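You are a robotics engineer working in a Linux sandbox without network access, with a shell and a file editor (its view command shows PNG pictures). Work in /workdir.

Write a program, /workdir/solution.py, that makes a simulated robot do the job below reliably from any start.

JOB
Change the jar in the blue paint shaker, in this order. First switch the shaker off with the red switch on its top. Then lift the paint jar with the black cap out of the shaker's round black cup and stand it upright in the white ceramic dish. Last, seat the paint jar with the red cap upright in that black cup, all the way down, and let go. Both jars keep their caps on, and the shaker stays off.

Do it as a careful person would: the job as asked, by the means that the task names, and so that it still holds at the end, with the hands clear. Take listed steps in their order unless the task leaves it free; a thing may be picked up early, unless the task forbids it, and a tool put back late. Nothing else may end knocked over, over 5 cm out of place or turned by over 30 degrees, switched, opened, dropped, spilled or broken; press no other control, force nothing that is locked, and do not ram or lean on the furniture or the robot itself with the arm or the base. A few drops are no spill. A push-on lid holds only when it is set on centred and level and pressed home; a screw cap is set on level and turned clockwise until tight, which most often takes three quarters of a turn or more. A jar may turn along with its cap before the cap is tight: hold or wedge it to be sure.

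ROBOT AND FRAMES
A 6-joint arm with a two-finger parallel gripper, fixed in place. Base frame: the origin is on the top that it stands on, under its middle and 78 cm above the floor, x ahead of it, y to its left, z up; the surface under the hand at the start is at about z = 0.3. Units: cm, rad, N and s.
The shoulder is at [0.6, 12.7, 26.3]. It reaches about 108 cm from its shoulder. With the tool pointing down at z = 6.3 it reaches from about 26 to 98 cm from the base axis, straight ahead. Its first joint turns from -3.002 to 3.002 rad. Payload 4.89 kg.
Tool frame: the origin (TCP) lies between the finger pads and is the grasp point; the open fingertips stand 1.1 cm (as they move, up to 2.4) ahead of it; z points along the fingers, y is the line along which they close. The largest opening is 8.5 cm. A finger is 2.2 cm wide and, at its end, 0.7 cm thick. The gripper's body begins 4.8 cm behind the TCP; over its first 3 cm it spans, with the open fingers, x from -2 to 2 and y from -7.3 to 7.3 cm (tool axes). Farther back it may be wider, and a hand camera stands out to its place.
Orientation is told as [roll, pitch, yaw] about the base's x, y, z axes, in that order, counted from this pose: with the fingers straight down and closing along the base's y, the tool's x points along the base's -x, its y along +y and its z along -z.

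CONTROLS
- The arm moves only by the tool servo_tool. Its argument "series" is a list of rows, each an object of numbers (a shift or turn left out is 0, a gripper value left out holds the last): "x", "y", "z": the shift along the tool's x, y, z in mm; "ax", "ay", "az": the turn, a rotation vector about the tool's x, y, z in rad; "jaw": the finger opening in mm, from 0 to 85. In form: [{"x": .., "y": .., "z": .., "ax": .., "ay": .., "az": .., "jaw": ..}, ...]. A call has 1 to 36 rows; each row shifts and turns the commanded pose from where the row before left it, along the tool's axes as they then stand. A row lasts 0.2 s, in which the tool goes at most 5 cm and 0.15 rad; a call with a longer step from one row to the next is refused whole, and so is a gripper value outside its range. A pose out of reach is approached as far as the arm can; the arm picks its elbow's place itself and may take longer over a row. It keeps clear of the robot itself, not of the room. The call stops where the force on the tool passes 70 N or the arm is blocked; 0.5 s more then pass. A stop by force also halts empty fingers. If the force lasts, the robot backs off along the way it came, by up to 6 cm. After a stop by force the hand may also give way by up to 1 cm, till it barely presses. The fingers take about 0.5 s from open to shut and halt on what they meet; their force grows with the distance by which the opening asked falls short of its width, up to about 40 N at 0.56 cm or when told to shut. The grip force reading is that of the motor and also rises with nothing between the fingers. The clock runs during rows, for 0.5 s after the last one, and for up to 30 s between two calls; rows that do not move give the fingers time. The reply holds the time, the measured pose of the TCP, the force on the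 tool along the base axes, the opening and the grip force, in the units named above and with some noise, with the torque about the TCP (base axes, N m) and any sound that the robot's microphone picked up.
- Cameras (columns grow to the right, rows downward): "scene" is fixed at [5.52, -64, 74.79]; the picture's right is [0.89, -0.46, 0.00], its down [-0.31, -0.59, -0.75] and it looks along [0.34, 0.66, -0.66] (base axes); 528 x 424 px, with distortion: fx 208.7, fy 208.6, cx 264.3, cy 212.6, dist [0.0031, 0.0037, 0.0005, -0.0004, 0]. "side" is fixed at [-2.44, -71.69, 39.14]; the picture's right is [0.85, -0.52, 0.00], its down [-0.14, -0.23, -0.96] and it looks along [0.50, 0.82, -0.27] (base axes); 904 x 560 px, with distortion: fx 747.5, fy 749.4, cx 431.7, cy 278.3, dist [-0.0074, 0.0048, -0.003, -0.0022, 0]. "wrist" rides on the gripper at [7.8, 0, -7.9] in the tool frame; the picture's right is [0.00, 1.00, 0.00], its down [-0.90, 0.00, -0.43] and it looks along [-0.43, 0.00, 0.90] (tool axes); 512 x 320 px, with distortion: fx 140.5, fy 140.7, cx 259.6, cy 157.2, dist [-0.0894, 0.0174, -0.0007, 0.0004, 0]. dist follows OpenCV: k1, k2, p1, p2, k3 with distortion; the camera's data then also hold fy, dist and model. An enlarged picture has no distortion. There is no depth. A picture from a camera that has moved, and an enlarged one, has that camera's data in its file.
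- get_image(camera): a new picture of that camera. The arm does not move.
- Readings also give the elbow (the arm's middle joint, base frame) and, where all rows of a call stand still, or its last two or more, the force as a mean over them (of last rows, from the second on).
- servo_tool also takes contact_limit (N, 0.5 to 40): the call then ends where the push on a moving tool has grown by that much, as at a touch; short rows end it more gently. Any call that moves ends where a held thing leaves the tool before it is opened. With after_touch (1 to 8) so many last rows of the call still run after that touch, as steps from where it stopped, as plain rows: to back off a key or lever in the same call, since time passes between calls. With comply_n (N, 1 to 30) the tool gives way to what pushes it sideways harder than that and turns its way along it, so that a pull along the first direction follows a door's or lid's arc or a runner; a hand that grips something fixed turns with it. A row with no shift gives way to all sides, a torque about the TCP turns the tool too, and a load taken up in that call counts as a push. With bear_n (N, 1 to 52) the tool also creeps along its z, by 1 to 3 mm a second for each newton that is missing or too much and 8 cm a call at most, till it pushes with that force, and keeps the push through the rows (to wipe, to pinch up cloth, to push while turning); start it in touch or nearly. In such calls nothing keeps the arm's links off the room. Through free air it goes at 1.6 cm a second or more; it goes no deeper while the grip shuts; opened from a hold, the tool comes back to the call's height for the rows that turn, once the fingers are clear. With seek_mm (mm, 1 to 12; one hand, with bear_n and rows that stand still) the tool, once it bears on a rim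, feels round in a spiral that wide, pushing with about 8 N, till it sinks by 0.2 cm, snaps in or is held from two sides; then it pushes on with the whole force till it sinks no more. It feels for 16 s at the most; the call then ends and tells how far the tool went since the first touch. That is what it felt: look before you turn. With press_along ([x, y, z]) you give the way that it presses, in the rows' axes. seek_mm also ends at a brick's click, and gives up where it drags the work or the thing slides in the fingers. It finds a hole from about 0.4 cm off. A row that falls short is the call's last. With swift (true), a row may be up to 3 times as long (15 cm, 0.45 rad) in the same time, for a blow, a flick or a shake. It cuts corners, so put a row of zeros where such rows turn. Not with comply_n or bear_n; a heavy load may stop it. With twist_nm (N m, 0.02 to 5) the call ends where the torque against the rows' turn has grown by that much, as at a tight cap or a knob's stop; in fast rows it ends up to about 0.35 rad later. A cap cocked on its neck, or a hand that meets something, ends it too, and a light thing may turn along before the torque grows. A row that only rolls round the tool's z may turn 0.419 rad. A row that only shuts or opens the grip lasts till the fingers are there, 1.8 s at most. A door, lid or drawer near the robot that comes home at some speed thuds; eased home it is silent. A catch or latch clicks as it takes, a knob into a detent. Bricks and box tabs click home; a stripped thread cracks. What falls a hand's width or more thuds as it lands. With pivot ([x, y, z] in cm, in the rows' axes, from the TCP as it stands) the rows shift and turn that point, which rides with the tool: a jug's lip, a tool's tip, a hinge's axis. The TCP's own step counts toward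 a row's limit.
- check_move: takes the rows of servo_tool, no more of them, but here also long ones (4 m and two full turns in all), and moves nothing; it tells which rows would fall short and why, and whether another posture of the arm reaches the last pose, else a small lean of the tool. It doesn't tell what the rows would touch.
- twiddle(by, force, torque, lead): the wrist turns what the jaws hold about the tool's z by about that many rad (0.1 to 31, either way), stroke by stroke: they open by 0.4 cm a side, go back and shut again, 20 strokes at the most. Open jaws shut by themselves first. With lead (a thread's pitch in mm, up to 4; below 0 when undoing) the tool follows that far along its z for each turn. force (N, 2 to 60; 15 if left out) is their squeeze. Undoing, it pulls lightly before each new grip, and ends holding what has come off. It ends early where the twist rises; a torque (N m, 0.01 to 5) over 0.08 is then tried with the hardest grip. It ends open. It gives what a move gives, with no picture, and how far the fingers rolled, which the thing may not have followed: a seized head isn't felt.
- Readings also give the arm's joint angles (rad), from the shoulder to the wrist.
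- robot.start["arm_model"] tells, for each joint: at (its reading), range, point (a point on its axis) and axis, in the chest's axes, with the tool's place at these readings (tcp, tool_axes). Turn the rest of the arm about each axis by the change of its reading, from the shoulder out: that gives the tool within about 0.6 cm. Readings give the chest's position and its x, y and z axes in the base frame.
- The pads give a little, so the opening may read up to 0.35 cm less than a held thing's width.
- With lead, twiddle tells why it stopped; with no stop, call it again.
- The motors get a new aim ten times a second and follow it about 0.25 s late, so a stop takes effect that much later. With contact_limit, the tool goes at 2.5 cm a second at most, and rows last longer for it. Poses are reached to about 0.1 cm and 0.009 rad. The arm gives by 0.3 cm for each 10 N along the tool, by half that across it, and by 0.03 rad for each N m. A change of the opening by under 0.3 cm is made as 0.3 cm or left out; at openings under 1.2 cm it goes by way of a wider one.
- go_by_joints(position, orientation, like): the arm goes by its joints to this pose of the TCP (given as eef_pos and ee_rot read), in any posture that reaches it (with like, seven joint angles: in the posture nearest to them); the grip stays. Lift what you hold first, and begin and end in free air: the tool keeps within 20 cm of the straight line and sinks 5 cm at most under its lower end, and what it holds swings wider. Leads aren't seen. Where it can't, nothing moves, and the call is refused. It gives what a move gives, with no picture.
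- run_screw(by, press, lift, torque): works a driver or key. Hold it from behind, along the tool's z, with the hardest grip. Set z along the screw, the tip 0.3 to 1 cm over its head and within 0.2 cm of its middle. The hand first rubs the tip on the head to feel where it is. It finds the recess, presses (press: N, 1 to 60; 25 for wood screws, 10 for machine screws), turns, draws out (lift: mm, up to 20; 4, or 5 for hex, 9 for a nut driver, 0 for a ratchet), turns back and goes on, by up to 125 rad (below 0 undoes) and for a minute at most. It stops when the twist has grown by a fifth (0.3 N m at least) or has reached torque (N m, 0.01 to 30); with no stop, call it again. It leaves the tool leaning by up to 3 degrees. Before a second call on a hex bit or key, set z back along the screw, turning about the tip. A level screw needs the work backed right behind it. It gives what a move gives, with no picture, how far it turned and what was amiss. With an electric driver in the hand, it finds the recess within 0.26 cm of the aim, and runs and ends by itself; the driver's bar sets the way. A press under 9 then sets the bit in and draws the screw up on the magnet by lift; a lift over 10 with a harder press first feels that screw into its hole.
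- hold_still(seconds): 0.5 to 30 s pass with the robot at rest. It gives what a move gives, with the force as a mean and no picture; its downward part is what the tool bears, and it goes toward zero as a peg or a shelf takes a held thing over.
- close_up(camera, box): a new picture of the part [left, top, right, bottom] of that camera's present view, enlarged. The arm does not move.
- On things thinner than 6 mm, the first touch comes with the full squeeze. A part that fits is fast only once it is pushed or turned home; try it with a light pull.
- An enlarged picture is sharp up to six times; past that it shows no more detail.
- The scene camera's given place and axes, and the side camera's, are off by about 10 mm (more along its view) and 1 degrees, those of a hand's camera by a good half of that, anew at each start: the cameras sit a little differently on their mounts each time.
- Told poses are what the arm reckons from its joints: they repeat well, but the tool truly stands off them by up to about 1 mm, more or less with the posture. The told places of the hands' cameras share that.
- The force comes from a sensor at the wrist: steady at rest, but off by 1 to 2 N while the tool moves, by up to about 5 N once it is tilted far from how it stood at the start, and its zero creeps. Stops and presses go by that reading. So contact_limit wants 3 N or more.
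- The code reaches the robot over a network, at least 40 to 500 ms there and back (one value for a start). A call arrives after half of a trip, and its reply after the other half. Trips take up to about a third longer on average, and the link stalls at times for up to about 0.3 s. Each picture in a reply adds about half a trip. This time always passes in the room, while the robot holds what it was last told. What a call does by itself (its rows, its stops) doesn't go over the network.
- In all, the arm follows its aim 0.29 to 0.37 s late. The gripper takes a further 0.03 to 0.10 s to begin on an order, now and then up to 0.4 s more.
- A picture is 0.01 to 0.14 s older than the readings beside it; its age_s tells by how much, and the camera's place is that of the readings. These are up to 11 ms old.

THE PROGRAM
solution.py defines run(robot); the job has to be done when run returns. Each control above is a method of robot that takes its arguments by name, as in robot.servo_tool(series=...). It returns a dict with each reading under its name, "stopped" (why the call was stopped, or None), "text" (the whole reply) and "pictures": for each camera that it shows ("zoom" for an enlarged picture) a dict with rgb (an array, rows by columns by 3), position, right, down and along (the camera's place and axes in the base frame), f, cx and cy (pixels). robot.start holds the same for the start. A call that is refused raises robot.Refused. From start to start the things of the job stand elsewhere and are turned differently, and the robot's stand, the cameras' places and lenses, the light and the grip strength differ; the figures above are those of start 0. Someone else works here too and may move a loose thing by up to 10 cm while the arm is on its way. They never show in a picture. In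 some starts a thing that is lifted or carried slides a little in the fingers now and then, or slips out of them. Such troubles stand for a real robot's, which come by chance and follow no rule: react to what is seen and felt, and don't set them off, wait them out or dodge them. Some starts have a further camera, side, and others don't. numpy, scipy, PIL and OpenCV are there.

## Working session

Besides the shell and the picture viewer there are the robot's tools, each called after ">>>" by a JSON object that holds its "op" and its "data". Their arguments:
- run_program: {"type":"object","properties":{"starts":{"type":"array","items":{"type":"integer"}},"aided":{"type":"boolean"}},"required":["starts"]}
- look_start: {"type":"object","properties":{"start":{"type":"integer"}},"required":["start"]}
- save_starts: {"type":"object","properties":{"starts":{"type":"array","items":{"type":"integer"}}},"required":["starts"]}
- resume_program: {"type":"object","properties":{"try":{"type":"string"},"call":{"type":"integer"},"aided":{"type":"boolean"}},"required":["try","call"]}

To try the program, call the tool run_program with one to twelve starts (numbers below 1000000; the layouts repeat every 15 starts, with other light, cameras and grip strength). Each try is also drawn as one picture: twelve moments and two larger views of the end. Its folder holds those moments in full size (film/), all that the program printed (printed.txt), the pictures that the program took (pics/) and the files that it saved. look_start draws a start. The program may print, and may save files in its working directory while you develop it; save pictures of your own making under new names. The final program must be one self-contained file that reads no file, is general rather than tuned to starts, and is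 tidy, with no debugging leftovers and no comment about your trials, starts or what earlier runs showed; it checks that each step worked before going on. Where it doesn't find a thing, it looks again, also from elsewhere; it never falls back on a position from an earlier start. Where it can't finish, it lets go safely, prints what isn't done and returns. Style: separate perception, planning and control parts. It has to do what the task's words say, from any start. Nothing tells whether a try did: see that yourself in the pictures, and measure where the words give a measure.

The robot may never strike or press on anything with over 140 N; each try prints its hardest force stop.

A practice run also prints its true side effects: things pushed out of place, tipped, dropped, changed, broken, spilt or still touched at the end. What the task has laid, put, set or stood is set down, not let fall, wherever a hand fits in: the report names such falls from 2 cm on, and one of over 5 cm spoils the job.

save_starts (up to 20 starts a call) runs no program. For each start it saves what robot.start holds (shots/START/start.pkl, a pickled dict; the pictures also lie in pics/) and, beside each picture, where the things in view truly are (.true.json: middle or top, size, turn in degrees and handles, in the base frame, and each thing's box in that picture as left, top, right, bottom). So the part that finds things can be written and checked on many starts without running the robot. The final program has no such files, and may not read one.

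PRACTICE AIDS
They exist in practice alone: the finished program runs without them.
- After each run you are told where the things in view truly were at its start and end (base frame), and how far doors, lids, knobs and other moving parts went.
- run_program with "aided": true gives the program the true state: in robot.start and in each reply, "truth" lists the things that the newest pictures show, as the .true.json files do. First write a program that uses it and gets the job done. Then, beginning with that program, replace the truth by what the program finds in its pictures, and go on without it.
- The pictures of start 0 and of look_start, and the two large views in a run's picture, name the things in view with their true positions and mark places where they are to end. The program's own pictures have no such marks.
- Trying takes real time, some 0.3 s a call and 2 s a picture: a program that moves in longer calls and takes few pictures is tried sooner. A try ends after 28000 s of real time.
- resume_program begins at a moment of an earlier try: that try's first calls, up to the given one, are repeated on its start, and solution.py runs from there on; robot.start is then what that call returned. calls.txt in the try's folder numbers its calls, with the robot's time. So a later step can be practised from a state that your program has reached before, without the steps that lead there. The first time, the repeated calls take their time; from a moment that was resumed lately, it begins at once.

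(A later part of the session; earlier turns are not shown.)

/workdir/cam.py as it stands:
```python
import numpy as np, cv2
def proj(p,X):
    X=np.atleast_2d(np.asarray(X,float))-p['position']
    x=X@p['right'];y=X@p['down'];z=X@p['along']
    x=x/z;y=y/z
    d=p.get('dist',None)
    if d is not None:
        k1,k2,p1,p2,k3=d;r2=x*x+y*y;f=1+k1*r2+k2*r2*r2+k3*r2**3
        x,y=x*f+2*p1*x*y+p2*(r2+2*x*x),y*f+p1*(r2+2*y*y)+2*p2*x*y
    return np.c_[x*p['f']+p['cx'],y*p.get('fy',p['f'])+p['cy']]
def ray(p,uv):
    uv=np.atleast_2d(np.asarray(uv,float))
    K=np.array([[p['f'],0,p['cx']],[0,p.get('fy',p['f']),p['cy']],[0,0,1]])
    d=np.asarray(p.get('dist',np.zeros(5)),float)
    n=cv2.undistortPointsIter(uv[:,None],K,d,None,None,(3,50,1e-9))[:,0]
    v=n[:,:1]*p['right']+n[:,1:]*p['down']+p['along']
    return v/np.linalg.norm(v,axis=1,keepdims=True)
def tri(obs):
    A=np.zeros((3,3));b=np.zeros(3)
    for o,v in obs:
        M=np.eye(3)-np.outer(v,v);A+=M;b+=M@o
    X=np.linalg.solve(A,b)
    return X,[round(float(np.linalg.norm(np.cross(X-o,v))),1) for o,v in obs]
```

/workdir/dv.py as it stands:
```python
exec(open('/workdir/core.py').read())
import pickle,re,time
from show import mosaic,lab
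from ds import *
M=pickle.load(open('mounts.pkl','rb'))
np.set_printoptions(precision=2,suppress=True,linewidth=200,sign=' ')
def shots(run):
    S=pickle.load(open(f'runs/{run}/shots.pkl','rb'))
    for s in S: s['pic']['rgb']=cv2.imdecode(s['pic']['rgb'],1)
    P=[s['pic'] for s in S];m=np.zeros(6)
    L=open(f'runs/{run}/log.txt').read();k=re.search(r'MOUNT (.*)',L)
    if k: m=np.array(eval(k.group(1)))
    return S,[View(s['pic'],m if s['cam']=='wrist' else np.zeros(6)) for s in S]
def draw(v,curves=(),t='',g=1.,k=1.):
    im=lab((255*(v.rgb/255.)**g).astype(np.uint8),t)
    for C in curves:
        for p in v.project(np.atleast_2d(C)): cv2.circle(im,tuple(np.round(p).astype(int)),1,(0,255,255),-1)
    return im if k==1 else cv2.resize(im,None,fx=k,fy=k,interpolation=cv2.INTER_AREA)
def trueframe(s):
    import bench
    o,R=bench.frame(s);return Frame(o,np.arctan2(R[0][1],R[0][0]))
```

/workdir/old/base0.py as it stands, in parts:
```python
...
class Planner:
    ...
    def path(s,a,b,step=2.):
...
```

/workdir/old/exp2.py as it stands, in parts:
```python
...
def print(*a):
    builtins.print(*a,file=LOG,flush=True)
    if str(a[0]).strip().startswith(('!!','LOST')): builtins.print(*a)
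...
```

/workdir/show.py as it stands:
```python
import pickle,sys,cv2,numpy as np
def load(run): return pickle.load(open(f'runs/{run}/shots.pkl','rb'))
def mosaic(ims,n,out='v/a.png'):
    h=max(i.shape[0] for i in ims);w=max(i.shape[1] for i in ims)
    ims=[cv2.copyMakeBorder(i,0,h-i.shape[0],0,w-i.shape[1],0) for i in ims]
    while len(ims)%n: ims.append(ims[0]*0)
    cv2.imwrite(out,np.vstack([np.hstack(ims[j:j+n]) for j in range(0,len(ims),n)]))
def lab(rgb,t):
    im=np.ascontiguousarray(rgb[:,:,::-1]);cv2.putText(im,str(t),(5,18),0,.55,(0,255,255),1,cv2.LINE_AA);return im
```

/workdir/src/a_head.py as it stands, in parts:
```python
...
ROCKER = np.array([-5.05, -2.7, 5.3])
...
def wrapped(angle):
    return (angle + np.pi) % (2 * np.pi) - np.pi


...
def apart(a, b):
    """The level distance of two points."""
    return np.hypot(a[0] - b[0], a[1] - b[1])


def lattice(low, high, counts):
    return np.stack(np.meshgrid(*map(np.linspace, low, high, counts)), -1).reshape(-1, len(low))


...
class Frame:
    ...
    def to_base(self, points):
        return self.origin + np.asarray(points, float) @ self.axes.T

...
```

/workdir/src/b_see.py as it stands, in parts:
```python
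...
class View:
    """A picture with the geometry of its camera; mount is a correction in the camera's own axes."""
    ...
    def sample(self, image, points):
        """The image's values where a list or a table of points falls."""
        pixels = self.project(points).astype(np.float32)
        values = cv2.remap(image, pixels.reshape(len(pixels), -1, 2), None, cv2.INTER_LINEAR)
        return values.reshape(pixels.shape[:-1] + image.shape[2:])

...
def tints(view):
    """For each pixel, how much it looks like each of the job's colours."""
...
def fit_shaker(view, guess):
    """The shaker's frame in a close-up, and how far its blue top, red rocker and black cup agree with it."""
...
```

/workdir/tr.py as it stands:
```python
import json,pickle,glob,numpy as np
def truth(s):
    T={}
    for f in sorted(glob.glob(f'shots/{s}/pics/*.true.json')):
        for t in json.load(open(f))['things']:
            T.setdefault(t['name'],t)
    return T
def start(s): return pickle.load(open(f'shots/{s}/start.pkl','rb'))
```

View /workdir/v/a.png

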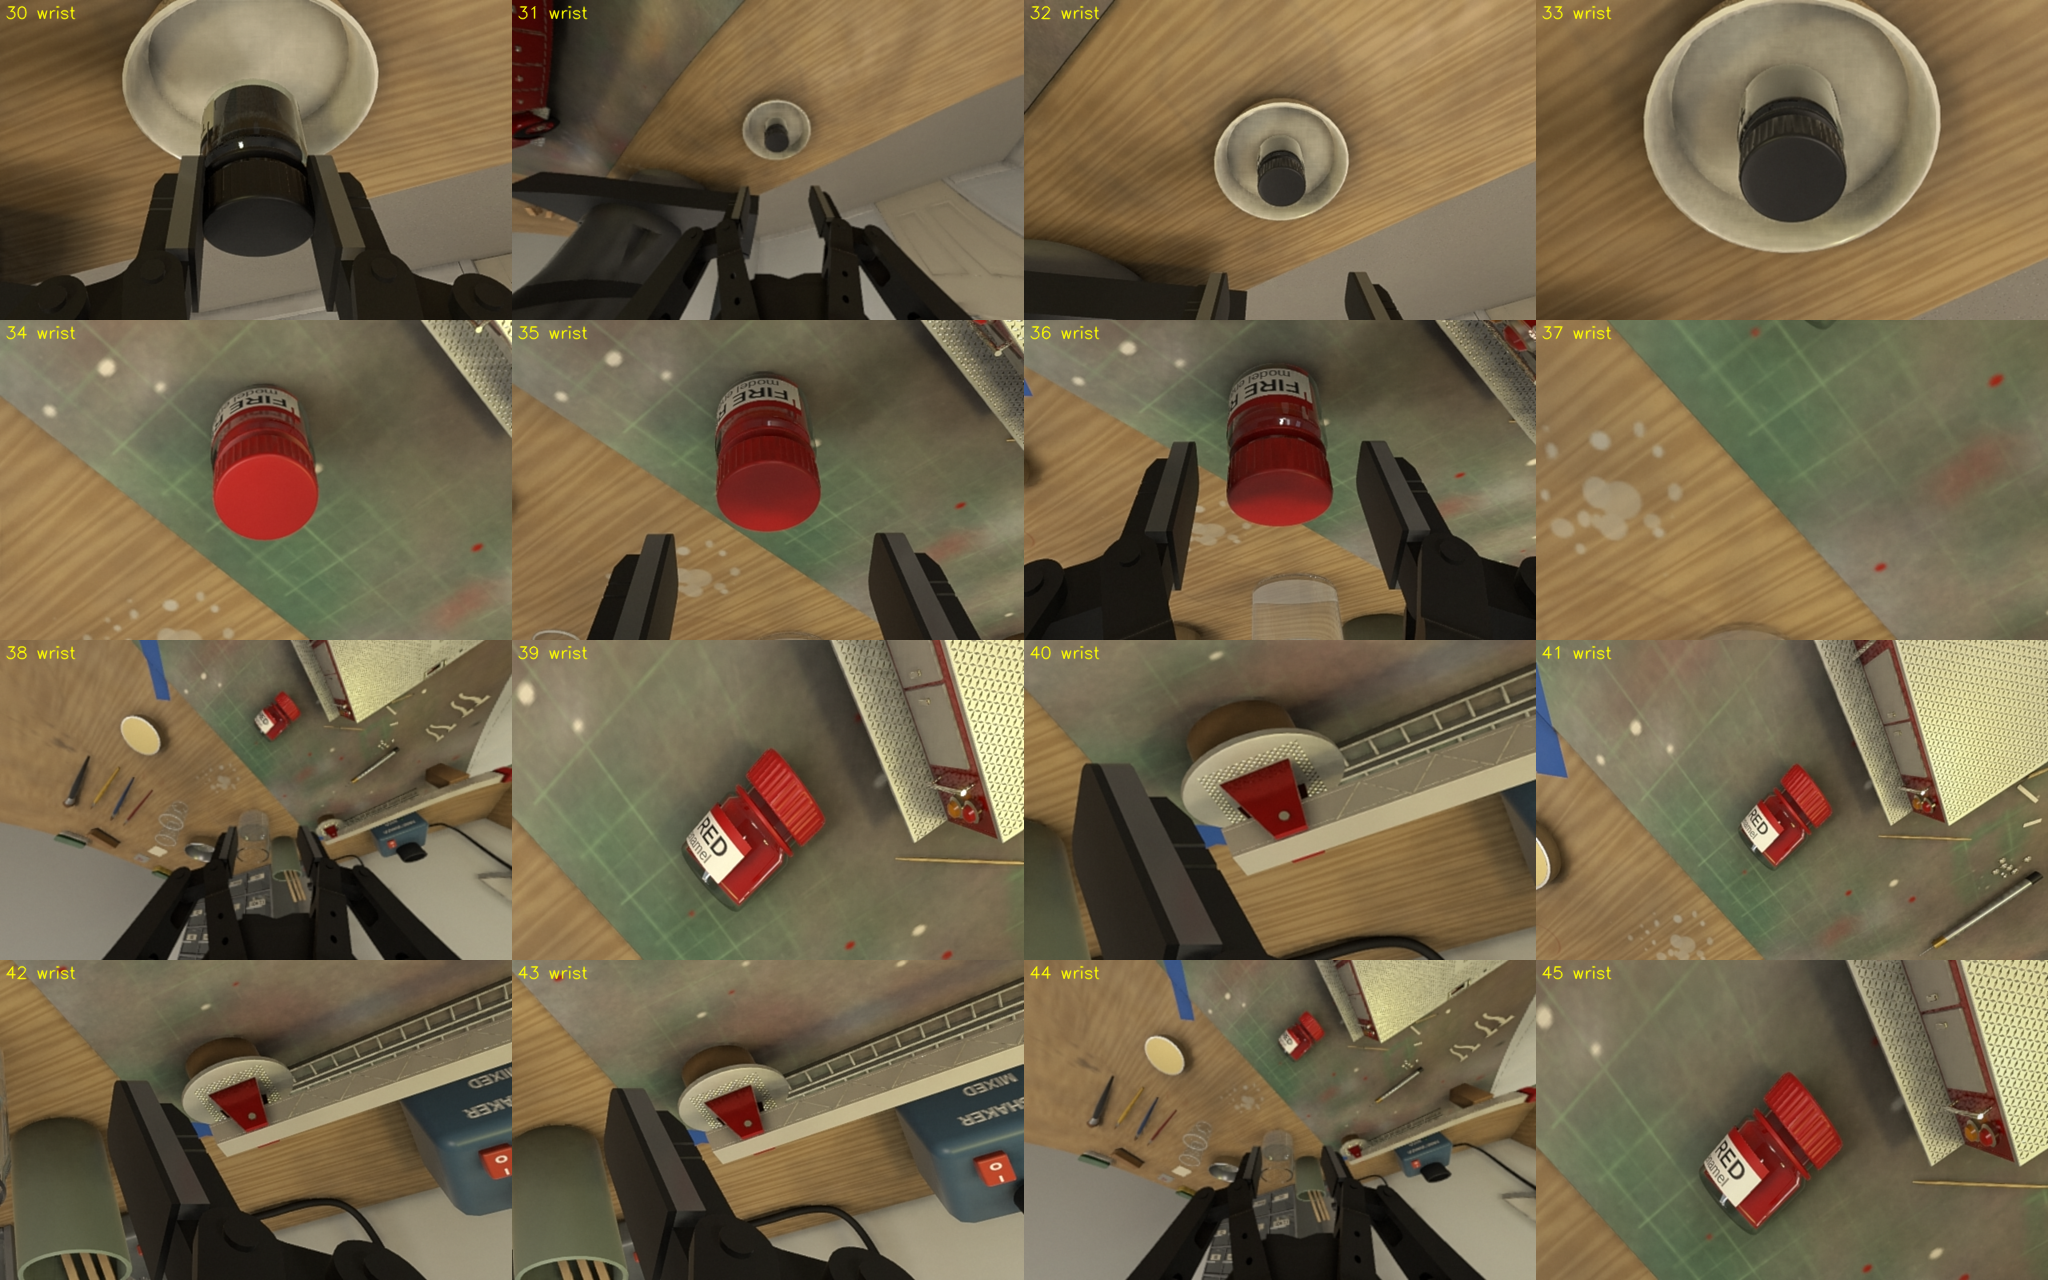

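```bash
cd /workdir && grep -n -A75 "slipped" runs/013_start41/log.txt | cut -c1-190 | head -130; cat bench.py | head -30; cat ds.py | head -40
```

```text
143:!! TROUBLE the jar slipped out of the fingers
144-# back_off
145-  [77] hold_ 0  t 131.2 [61.84, -12.69, 14.85] F [0.9, -0.1, -0.2] op 0.0 19.3   
146-  [78] servo 3  t 133.1 [61.84, -12.69, 14.85] F [0.3, 0.1, -0.4] op 5.44 0.1   
147-# seat_red_jar
148-# pick_up red
149-# approach red jar
150-# sightings red jar
151-# pose_over red jar F(62.09 -12.56 0.0°)
152-# pose_over red jar F(62.09 -12.56 0.0°)
153-# travel P(61.79 -12.60 14.86 y0.13 l0.25)
154-  [79] servo 6  t 135.3 [61.82, -12.61, 14.86] F [0.9, 0.2, -0.1] op 5.44 0.0   
155-    fit_cap V37 red [ 62.09 -12.56   4.77] 1 1.2 -> None
156-    blobs V38 arr 1.75 [ 62.09 -12.56   4.77] 22 -> [[ 53.65 -12.25   4.77] [ 71.59   1.75   4.77]]
157-    fit_cap V39 red [ 53.65 -12.25   4.77] 2 2.8 -> None
158-    fit_cap V40 red [71.59  1.75  4.77] 2 2.8 -> None
159-    blobs V38 arr 1.75 [ 62.09 -12.56  10.37] 22 -> [[ 53.21 -13.12  10.37] [ 65.03  -3.94  10.37] [ 64.59  -3.5   10.37]]
160-    fit_cap V41 red [ 53.21 -13.12  10.37] 2 2.8 -> None
161-    fit_cap V42 red [65.03 -3.94 10.37] 2 2.8 -> None
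162-    fit_cap V43 red [64.59 -3.5  10.37] 2 2.8 -> None
163-    blobs V44 arr 1.75 [0.   0.   4.77] 100 -> [[ 53.56 -12.06   4.77] [ 71.5    1.94   4.77] [ 56.19  20.75   4.77]]
164-    fit_cap V45 red [ 53.56 -12.06   4.77] 2 0 -> None
165-    fit_cap V46 red [71.5   1.94  4.77] 2 0 -> None
166-    fit_cap V47 red [56.19 20.75  4.77] 2 0 -> None
167-    blobs V44 arr 1.75 [ 0.    0.   10.37] 100 -> [[ 53.56 -12.94  10.37] [ 64.94  -4.19  10.37] [ 64.5   -3.75  10.37]]
168-    fit_cap V48 red [ 53.56 -12.94  10.37] 2 0 -> None
169-    fit_cap V49 red [64.94 -4.19 10.37] 2 0 -> None
170-    fit_cap V50 red [64.5  -3.75 10.37] 2 0 -> None
171-    blobs V51 arr 1.75 [0.   0.   4.77] 100 -> [[ 52.69 -14.25   4.77] [ 44.38 -10.75   4.77] [ 26.     7.19   4.77]]
172-    fit_cap V52 red [ 52.69 -14.25   4.77] 2 0 -> None
173-    fit_cap V53 red [ 44.38 -10.75   4.77] 2 0 -> None
174-    fit_cap V54 red [26.    7.19  4.77] 2 0 -> None
175-    blobs V51 arr 1.75 [ 0.    0.   10.37] 100 -> [[ 47.88 -18.19  10.37] [ 40.88 -15.56  10.37] [ 23.81   1.06  10.37]]
176-    fit_cap V55 red [ 47.88 -18.19  10.37] 2 0 -> None
177-    fit_cap V56 red [ 40.88 -15.56  10.37] 2 0 -> None
178-    fit_cap V57 red [23.81  1.06 10.37] 2 0 -> None
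179-    blobs V58 arr 1.75 [0.   0.   4.77] 100 -> [[ 60.12 -19.5    4.77] [ 20.75  21.62   4.77] [ 55.31 -14.69   4.77]]
180-    fit_cap V59 red [ 60.12 -19.5    4.77] 2 0 -> None
181-    fit_cap V60 red [20.75 21.62  4.77] 2 0 -> None
182-    fit_cap V61 red [ 55.31 -14.69   4.77] 2 0 -> None
183-    blobs V58 arr 1.75 [ 0.    0.   10.37] 100 -> [[ 34.75   3.69  10.37] [ 67.12 -30.    10.37] [ 55.75 -22.56  10.37]]
184-    fit_cap V62 red [34.75  3.69 10.37] 2 0 -> None
185-    fit_cap V63 red [ 67.12 -30.    10.37] 2 0 -> None
186-    fit_cap V64 red [ 55.75 -22.56  10.37] 2 0 -> None
187-# travel P(44.59 -37.05 24.00 y-1.57 l0.00)
188-  [108] servo 17  t 155.6 [44.5, -36.99, 24.01] F [0.9, 0.3, 0.0] op 5.44 0.0   
189-    blobs V65 arr 1.75 [0.   0.   4.77] 100 -> []
190-    blobs V65 arr 1.75 [ 0.    0.   10.37] 100 -> []
191-    blobs V66 arr 1.75 [0.   0.   4.77] 100 -> [[ 52.69 -14.25   4.77] [ 45.69 -12.06   4.77] [ 36.94  -3.75   4.77]]
192-    fit_cap V67 red [ 52.69 -14.25   4.77] 2 0 -> None
193-    fit_cap V68 red [ 45.69 -12.06   4.77] 2 0 -> None
194-    fit_cap V69 red [36.94 -3.75  4.77] 2 0 -> None
195-    blobs V66 arr 1.75 [ 0.    0.   10.37] 100 -> [[ 47.88 -18.19  10.37] [ 40.88 -15.56  10.37] [ 23.81   1.06  10.37]]
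196-    fit_cap V70 red [ 47.88 -18.19  10.37] 2 0 -> None
197-    fit_cap V71 red [ 40.88 -15.56  10.37] 2 0 -> None
198-    fit_cap V72 red [23.81  1.06 10.37] 2 0 -> None
199-    blobs V73 arr 1.75 [0.   0.   4.77] 100 -> [[ 60.12 -19.5    4.77] [ 21.19  21.62   4.77] [ 74.12  17.69   4.77]]
200-    fit_cap V74 red [ 60.12 -19.5    4.77] 2 0 -> None
201-    fit_cap V75 red [21.19 21.62  4.77] 2 0 -> None
202-    fit_cap V76 red [74.12 17.69  4.77] 2 0 -> None
203-    blobs V73 arr 1.75 [ 0.    0.   10.37] 100 -> [[ 34.75   3.69  10.37] [ 66.69 -29.56  10.37] [ 56.19 -23.    10.37]]
204-    fit_cap V77 red [34.75  3.69 10.37] 2 0 -> None
205-    fit_cap V78 red [ 66.69 -29.56  10.37] 2 0 -> None
206-    fit_cap V79 red [ 56.19 -23.    10.37] 2 0 -> None
207-# travel P(44.59 -37.05 24.00 y0.03 l0.00)
208-  [124] servo 16  t 168.5 [44.64, -37.13, 24.04] F [0.9, 0.1, 0.3] op 5.44 0.1   
209-    blobs V80 arr 1.75 [0.   0.   4.77] 100 -> [[ 52.25 -13.81   4.77] [ 43.94  -9.88   4.77] [ 30.81   2.81   4.77]]
210-    fit_cap V81 red [ 52.25 -13.81   4.77] 2 0 -> None
211-    fit_cap V82 red [43.94 -9.88  4.77] 2 0 -> None
212-    fit_cap V83 red [30.81  2.81  4.77] 2 0 -> None
213-    blobs V80 arr 1.75 [ 0.    0.   10.37] 100 -> [[ 43.06 -16.44  10.37] [ 49.19 -19.06  10.37] [ 32.12  -5.94  10.37]]
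214-    fit_cap V84 red [ 43.06 -16.44  10.37] 2 0 -> None
215-    fit_cap V85 red [ 49.19 -19.06  10.37] 2 0 -> None
216-    fit_cap V86 red [32.12 -5.94 10.37] 2 0 -> None
217-    blobs V87 arr 1.75 [0.   0.   4.77] 100 -> [[ 52.69 -14.25   4.77] [ 45.69 -12.06   4.77] [ 36.94  -3.75   4.77]]
218-    fit_cap V88 red [ 52.69 -14.25   4.77] 2 0 -> None
from tr import *
from cam import *
def frame(s):
    T=truth(s%15);sw=T['paint shaker switch'];v=np.array(sw['axis']);v/=np.linalg.norm(v);u=np.cross(v,[0,0,1])
    o=np.array(sw['pivot'])+5.05*u+2.7*v;o[2]=0
    return o,np.array([u,v,[0,0,1]])
def tb(obs,cam='scene'):
    L=[]
    for s,uv in obs.items():
        o,R=frame(s);p=start(s)['pictures'][cam]
        L.append((R@(p['position']-o),R@ray(p,uv)[0]))
    X,r=tri(L);return X.round(1),r
if __name__=='__main__':
    print('shade',tb({0:(285,104),2:(260,70),3:(320,46),4:(167,96),6:(245,65),10:(310,152),12:(158,71),13:(342,86)}))
    print('top',tb({0:(293,74),2:(266,42),4:(100,43),6:(252,28),10:(350,103),12:(157,23),13:(356,52)}))
    print('elbow',tb({0:(362,109),3:(458,71),4:(44,87),10:(427,380),12:(263,76),13:(444,99)}))
    for s in range(15):
        o,R=frame(s);T=truth(s)
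        print(s,'base',(R@(np.array([6,0,0])-o)).round(1),'tcp',(R@(start(s)['eef_pos']-o)).round(1),'dish',(R@(T['thinner dish']['centre']-o)).round(1),'red',(R@(T['red paint jar']['centre']-o)).round(1),'well',(R@(T['shaker well']['top']-o)).round(2))
    seen={}
    for s in range(15):
        o,R=frame(s)
        for n,t in truth(s).items():
            if n not in seen and 'centre' in t: seen[n]=1;print(n,(R@(t['centre']-o)).round(1),t.get('size'),t.get('foot_top_z'))
import pickle,numpy as np,glob
RUNS={0:'007_start0',7:'007_start7',**{s:f'008_start{s}' for s in (1,2,3,5,6,8,9,10,11,12,13,14)}}
def data(s): return {x['tag']:x for x in pickle.load(open(f'runs/{RUNS[s]}/shots.pkl','rb'))}
def tru(x,n): 
    for t in x['truth']:
        if t['name']==n: return t
```

View /workdir/start0/pics/000_scene.png

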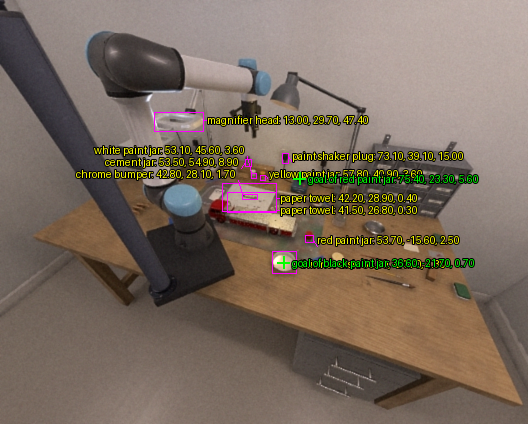

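```bash
cd /workdir && python bench.py 2>&1 | tail -n +4 | cut -c1-170 | head -110
```

```text
0 base [-65.8  32.7   0. ] tcp [-14.9  26.7  36.7] dish [-59.5  -4.3   1.3] red [-43.1 -12.    2.5] well [-0.24  0.13  5.6 ]
1 base [-65.8  32.7   0. ] tcp [-29.6   0.6  36.4] dish [-67.8  -2.6   1.2] red [-43.  -12.    2.5] well [-0.24 -0.15  5.6 ]
2 base [-70. -37.   0.] tcp [-28.5 -19.6  32.6] dish [-73.6  11.    1.2] red [-43.  -12.    2.5] well [0.15 0.2  5.6 ]
3 base [-65.8  32.7   0. ] tcp [-35.8  18.8  32.8] dish [-62.4 -22.3   1.2] red [-43.  -12.    2.5] well [ 0.04 -0.3   5.6 ]
4 base [-65.8  32.7   0. ] tcp [-59.9 -13.3  33.4] dish [-61.5 -15.4   1.2] red [-43.1 -12.    2.5] well [-0.31 -0.08  5.6 ]
5 base [-65.8  32.7   0. ] tcp [-19.6  39.9  31.1] dish [-75.3 -20.    1.2] red [-43.1 -12.    2.5] well [ 0.25 -0.23  5.6 ]
6 base [-65.8  32.7   0. ] tcp [-56.6 -19.6  39.9] dish [-74.2   0.3   1.2] red [-43.1 -12.    2.5] well [-0.24  0.13  5.6 ]
7 base [-65.8  27.8   0. ] tcp [-15.2  17.6  39.7] dish [-75.4  -1.9   1.2] red [-43.  -12.    2.5] well [-0.17 -0.23  5.6 ]
8 base [-65.8  32.7   0. ] tcp [-46.   -1.3  30.5] dish [-72.4  -7.9   1.2] red [-43.  -12.    2.5] well [-0.17 -0.23  5.6 ]
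9 base [-65.8  32.7   0. ] tcp [-31.8  14.1  36.3] dish [-74.3 -21.4   1.2] red [-43.  -12.    2.5] well [ 0.04 -0.3   5.6 ]
10 base [-70. -37.   0.] tcp [-37.2  -1.4  39.2] dish [-72.    5.9   1.2] red [-43.  -12.    2.5] well [-0.35  0.    5.6 ]
11 base [-65.8  32.7   0. ] tcp [-32.3  10.4  38.3] dish [-68.9   3.5   1.2] red [-43.  -12.    2.5] well [ 0.25 -0.08  5.6 ]
12 base [-65.8  32.7   0. ] tcp [-25.6  20.5  38.6] dish [-76.    1.    1.2] red [-43.1 -12.    2.5] well [ 0.18 -0.15  5.6 ]
13 base [-65.8  32.7   0. ] tcp [-22.   32.1  31.8] dish [-65.7 -27.3   1.2] red [-43.1 -12.    2.5] well [0.18 0.13 5.6 ]
14 base [-70. -37.   0.] tcp [-44.4  -2.6  35.7] dish [-75.1  -3.5   1.2] red [-43.  -12.    2.5] well [0.15 0.3  5.6 ]
paint shaker switch [-5.  -2.7  5.1] None None
black paint jar [-0.3  0.2  7.8] [3.5, 3.5, 4.4] [5.6, 10.0]
thinner dish [-59.5  -4.3   1.3] [10.0, 9.8, 2.5] [0.0, 2.5]
red paint jar [-43.1 -12.    2.5] [3.5, 3.5, 4.4] [0.3, 4.7]
yellow paint jar cap [-0.2 25.   5.6] [3.3, 3.3, 1.2] [5.0, 6.2]
white paint jar cap [-0.2 31.7  5.6] [3.3, 3.3, 1.2] [5.0, 6.2]
paint shaker plug [ 9.3 12.9 15. ] [3.6, 4.0, 4.3] [13.0, 17.0]
magnifier head [-39.8  48.8  47.4] None None
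cement jar cap [ 6.6 38.  11.3] [3.3, 3.3, 1.2] [10.7, 11.9]
chrome bumper [-19.9  26.6   1.7] [3.7, 9.6, 2.5] [0.4, 2.9]
yellow paint jar [-0.2 25.   3.6] [3.5, 3.5, 4.4] [1.4, 5.8]
paper towel [-19.8  27.6   0.4] None None
white paint jar [-0.2 31.7  3.6] [3.5, 3.5, 4.4] [1.4, 5.8]
cement jar [ 6.6 38.   8.9] [4.2, 4.2, 5.3] [6.2, 11.5]
boom extension [-16.    2.5   5. ] None None
boom [-16.   -1.9   4.9] None None
pin drill [-24.4  -1.9   0.7] [9.2, 2.7, 0.7] [0.3, 1.0]
putty stick [-32.4   3.5   0.5] [3.4, 1.0, 0.3] [0.3, 0.6]
cocktail stick [-32.9  -3.3   0.4] [5.0, 4.2, 0.2] [0.3, 0.5]
red paint jar cap [-43.  -12.    4.5] [3.3, 3.3, 1.2] [3.9, 5.1]
rear left wheel [-44.2   4.5   2.5] None None
model fire axe [-24.4   7.7   0.4] [2.3, 3.2, 0.2] [0.3, 0.5]
wooden block [-16.    8.    2.3] [2.2, 3.0, 4.0] [0.3, 4.3]
rinsing jar [-26.  -25.    4.3] [6.4, 6.4, 8.6] [0.0, 8.6]
stirring stick [-12.5 -23.8   6.8] [0.6, 0.2, 13.5] [0.8, 12.7]
boom turntable [-16.  -12.5   3. ] [5.8, 5.8, 5.0] [0.5, 5.5]
brush pot [-14.  -25.    4.3] [6.6, 6.6, 8.5] [0.0, 8.5]
wooden stand [-16.  -12.5   1.4] [4.0, 4.0, 2.2] [0.3, 2.5]
mixing cup [-38.  -35.    2.1] [4.4, 4.3, 4.2] [0.0, 4.2]
styrene strip [  0.5 -38.1  23.2] [1.6, 11.0, 0.3] [23.1, 23.4]
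boom rest [-41.2  27.4   7.5] [0.3, 4.2, 2.7] [6.1, 8.8]
model fire truck [-41.   17.    4.4] [45.2, 10.1, 6.6] [1.1, 7.7]
truck cab [-41.4  34.8   6.1] [11.1, 9.9, 7.6] [2.3, 9.9]
front left wheel [-45.5  32.4   2.5] None None
headlight bezel [-22.4  19.2   0.6] [1.5, 0.8, 0.4] [0.4, 0.8]
wax tin [-49.6 -26.    0.8] [5.2, 5.2, 1.5] [0.0, 1.5]
thinner bottle cap [ 6.5 48.9 15.3] [3.0, 3.0, 1.2] [14.7, 15.9]
tub lid [-25.2  47.4   0.7] [13.2, 18.8, 0.7] [0.3, 1.0]
silver paint jar cap [-0.2 44.8  5.6] [3.3, 3.3, 1.2] [5.0, 6.2]
silver paint jar [-0.2 44.8  3.6] [3.5, 3.5, 4.4] [1.4, 5.8]
black paint jar cap [-0.2 -0.2  9.8] [3.3, 3.3, 1.2] [9.2, 10.4]
rear right wheel [-37.3   4.7   2.5] None None
ladder bracket [-28.6  18.6   0.5] [0.2, 1.8, 2.7] [0.4, 0.6]
front right wheel [-37.1  32.6   2.5] None None
```

```bash
cd /workdir && grep -n "fit_shaker\|TROUBLE" runs/013_start40/log.txt | cut -c1-160; ls runs | tr '\n' ' '
```

```text
5:    fit_shaker V1 [51.25 29.25  4.  ] -> (F(45.62 30.05 127.8°), 0)
6:    fit_shaker V2 [63.62 45.75  4.  ] -> (F(61.53 49.93 154.3°), 0)
8:    fit_shaker V4 [ 43.   -64.25   4.  ] -> (F(41.86 -68.19 -89.8°), 0.582)
10:    fit_shaker V6 [ 47.12 -67.     4.  ] -> (F(43.05 -69.45 -90.7°), 0.689)
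42:    fit_shaker V16 [ 42.82 -66.46   4.  ] -> (F(42.99 -69.99 -90.3°), 0.508)
135:    fit_shaker V35 [ 42.99 -67.24   4.  ] -> (F(43.11 -68.02 90.9°), 0.302)
138:!! TROUBLE the cup is not to be seen
149:    fit_shaker V38 [ 43.11 -68.02   4.  ] -> (F(43.11 -70.06 -90.0°), 0.382)
155:    fit_shaker V40 [ 43.11 -67.31   4.  ] -> (F(43.13 -69.99 -89.7°), 0.555)
003_start4 007_start0 007_start2 007_start7 008_start1 008_start10 008_start11 008_start12 008_start13 008_start14 008_start2 008_start3 008_start5 008_start6 008_start8 008_start9 009_start2 009_start9 010_start2 010_start9 011_start15 011_start16 011_start17 011_start18 011_start19 011_start20 011_start21 011_start22 011_start23 011_start24 011_start25 011_start26 012_start21 013_start27 013_start28 013_start29 013_start30 013_start32 013_start36 013_start37 013_start39 013_start40 013_start41 013_start42 013_start44 
```

```bash
cd /workdir && cat > t31.py <<'E'
from dv import *
ims=[]
for run,ns in (('013_start40',(16,35,38,40)),):
    S,V=shots(run)
    for n in ns:
        ims.append(draw(V[n],t=f'{n}'))
    for n in ns:
        f=trueframe(40);p=f.to_base(ROCKER+lattice((-0.6, -0.4, 0), (0.6, 0.4, 0), (3, 2, 1)))
        print(n,V[n].sample(V[n].rgb,p).tolist(), V[n].sample(V[n].rgb,f.to_base([[-5,2,4.7],[2,3,4.7]])).tolist())
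        t=tints(V[n]);ims.append((255*np.dstack([t['blue'],t['black'],t['red']])).astype(np.uint8))
mosaic(ims,4)
E
python t31.py
```

```text
16 [[194, 73, 43], [179, 65, 39], [165, 61, 38], [205, 76, 44], [178, 67, 40], [172, 64, 39]] [[81, 95, 94], [19, 16, 13]]
35 [[224, 121, 74], [217, 110, 69], [221, 109, 72], [216, 145, 99], [227, 130, 74], [225, 125, 72]] [[80, 96, 92], [199, 174, 143]]
38 [[191, 71, 43], [195, 71, 45], [197, 75, 45], [192, 102, 74], [201, 78, 48], [202, 75, 45]] [[70, 88, 84], [60, 66, 64]]
40 [[186, 75, 51], [184, 72, 46], [179, 68, 44], [175, 76, 49], [190, 74, 47], [186, 71, 43]] [[77, 92, 94], [65, 74, 67]]
```

View /workdir/v/a.png

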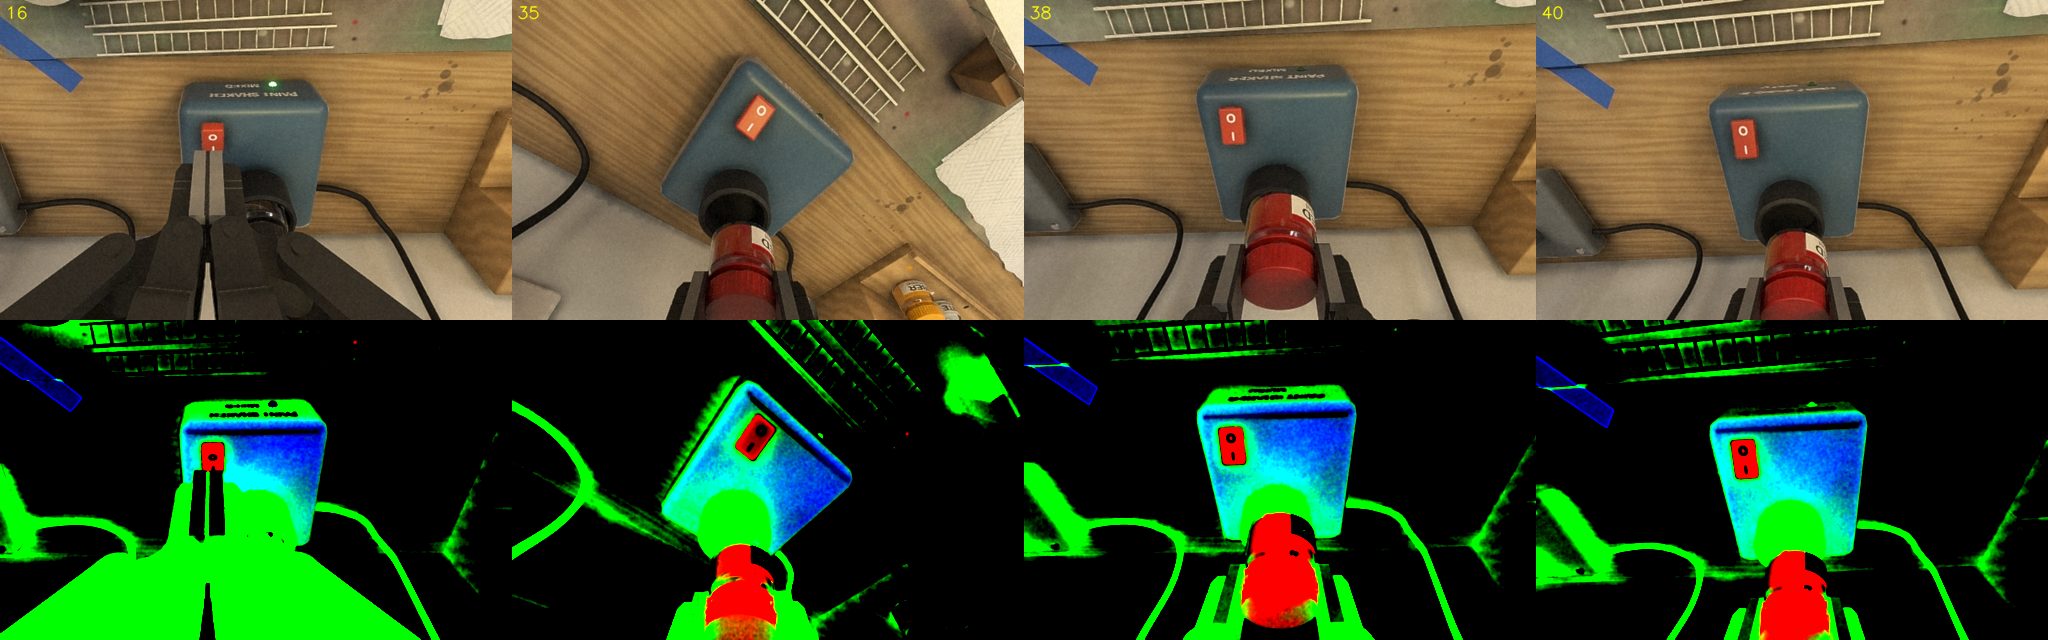

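```bash
cd /workdir && cat > t32.py <<'E'
from dv import *
import glob,sys,os
def cases():
    if os.path.exists('shk.pkl'): return pickle.load(open('shk.pkl','rb'))
    out=[]
    for d in sorted(glob.glob('runs/01[1-9]_start*')):
        run=d[5:];s=int(run.split('start')[1]);S,V=shots(run);L=open(d+'/log.txt').read().split('\n');cal=False
        for l in L:
            if l.startswith('MOUNT'): cal=True
            m=re.search(r'fit_shaker V(\d+) \[(.*?)\]',l)
            if m:
                n=int(m.group(1));g=np.array(m.group(2).split(),float)
                out.append((run,s,n,S[n]['cam'],cal,V[n] if cal else View(S[n]['pic']),g))
    pickle.dump(out,open('shk.pkl','wb'));return out
C=cases();print(len(C))
R=[]
for run,s,n,cam,cal,v,g in C:
    f,fit=fit_shaker(v,g);t=trueframe(s)
    R.append((run,n,cam,cal,apart(g,t.origin),apart(f.origin,t.origin),np.degrees(wrapped(f.yaw-t.yaw)),fit))
for cam,cal in (('wrist',True),('wrist',False),('scene',False),('side',False)):
    r=[x for x in R if x[2]==cam and x[3]==cal]
    real=[x for x in r if x[4]<11];ok=[x for x in real if abs(x[6])<8 and x[5]<5]
    print(cam,cal,len(r),'real',len(real),'ok',len(ok),'fits ok',np.sort([x[7] for x in ok])[:12],'maxerr %.2f %.1f'%(max(x[5] for x in ok),max(abs(x[6]) for x in ok)))
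    print('   bad',[(x[0][4:],x[1],round(x[4],1),round(x[5],1),round(x[6]),round(float(x[7]),2)) for x in r if x not in ok and (x[7]>0.1 or x[4]<11)])
E
time python t32.py
```

```text
Traceback (most recent call last):
  File "/workdir/t32.py", line 15, in <module>
    C=cases();print(len(C))
  File "/workdir/t32.py", line 7, in cases
    run=d[5:];s=int(run.split('start')[1]);S,V=shots(run);L=open(d+'/log.txt').read().split('\n');cal=False
                                               ~~~~~^^^^^
  File "/workdir/dv.py", line 8, in shots
    S=pickle.load(open(f'runs/{run}/shots.pkl','rb'))
                  ~~~~^^^^^^^^^^^^^^^^^^^^^^^^^^^^^^
FileNotFoundError: [Errno 2] No such file or directory: 'runs/012_start21/shots.pkl'

real	0m3.581s
user	0m3.330s
sys	0m0.348s
```

```bash
cd /workdir && sed -i "s#glob.glob('runs/01\[1-9\]_start\*')#glob.glob('runs/01[13]_start*')#" t32.py && time python t32.py
```

```text
815
wrist True 195 real 121 ok 117 fits ok [ 0.    0.    0.    0.    0.    0.    0.    0.03  0.08  0.08  0.08  0.08] maxerr 3.43 4.8
   bad [('start25', 50, np.float64(2.9), np.float64(1.0), 180, 0.28), ('start40', 35, np.float64(2.8), np.float64(2.0), -179, 0.3), ('start44', 58, np.float64(2.7), np.float64(3.2), -179, 0.18), ('start44', 60, np.float64(1.7), np.float64(3.2), -180, 0.19)]
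wrist False 27 real 23 ok 22 fits ok [ 0.    0.32  0.51  0.62  0.63  0.66  0.68  0.72  0.74  0.74  0.75  0.8 ] maxerr 2.27 3.3
   bad [('start28', 1, np.float64(3.9), np.float64(5.5), -101, 0.0)]
scene False 45 real 22 ok 20 fits ok [ 0.5   0.51  0.53  0.57  0.58  0.58  0.65  0.69  0.73  0.73  0.75  0.76] maxerr 4.10 3.1
   bad [('start19', 3, np.float64(2.0), np.float64(5.2), -1, 0.16), ('start30', 5, np.float64(4.5), np.float64(6.3), -2, 0.19)]
side False 31 real 24 ok 12 fits ok [ 0.32  0.4   0.41  0.5   0.66  0.67  0.69  0.7   0.7   0.71  0.76  0.8 ] maxerr 3.84 2.7
   bad [('start15', 5, np.float64(2.0), np.float64(6.5), -1, 0.27), ('start16', 7, np.float64(6.9), np.float64(8.8), 179, 0.39), ('start18', 5, np.float64(7.9), np.float64(8.5), -113, 0.71), ('start22', 7, np.float64(8.2), np.float64(10.1), -91, 0.77), ('start26', 6, np.float64(6.7), np.float64(9.8), -105, 0.71), ('start27', 5, np.float64(4.1), np.float64(6.8), -92, 0.68), ('start28', 8, np.float64(5.4), np.float64(7.5), -130, 0.6), ('start29', 5, np.float64(5.2), np.float64(1.6), 22, 0.73), ('start30', 7, np.float64(10.8), np.float64(13.5), -130, 0.62), ('start36', 7, np.float64(8.1), np.float64(11.3), -113, 0.79), ('start39', 5, np.float64(5.4), np.float64(6.4), -135, 0.32), ('start41', 5, np.float64(8.1), np.float64(10.6), -111, 0.71)]
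real	2m42.692s
user	2m41.827s
sys	0m5.171s
```

```bash
cd /workdir && cat > t33.py <<'E'
from dv import *
C=pickle.load(open('shk.pkl','rb'))
C=[c for c in C if apart(c[6],trueframe(c[1]).origin)<11 or c[3]=='wrist' and len(c)]
pickle.dump([c for c in C if apart(c[6],trueframe(c[1]).origin)<11 or not c[4] ],open('shk_s.pkl','wb'))
ims=[]
want=[(25,50),(44,58),(44,60),(28,1)]
for run,s,n,cam,cal,v,g in C:
    if (s,n) in want:
        t=tints(v);ims+= [draw(v,t=f'{s} {n}'),(255*np.dstack([t['blue'],t['black'],t['red']])).astype(np.uint8)]
for run,s,n,cam,cal,v,g in C:
    if cam=='wrist' and cal and apart(g,trueframe(s).origin)<11 and s not in(28,) and len(ims)<16:
        f,fit=fit_shaker(v,g)
        if fit<0.3 and (s,n) not in want:
            t=tints(v);ims+= [draw(v,t=f'{s} {n} {fit:.2f}'),(255*np.dstack([t['blue'],t['black'],t['red']])).astype(np.uint8)]
mosaic(ims,4)
E
python t33.py
```

```text
(no output)
```

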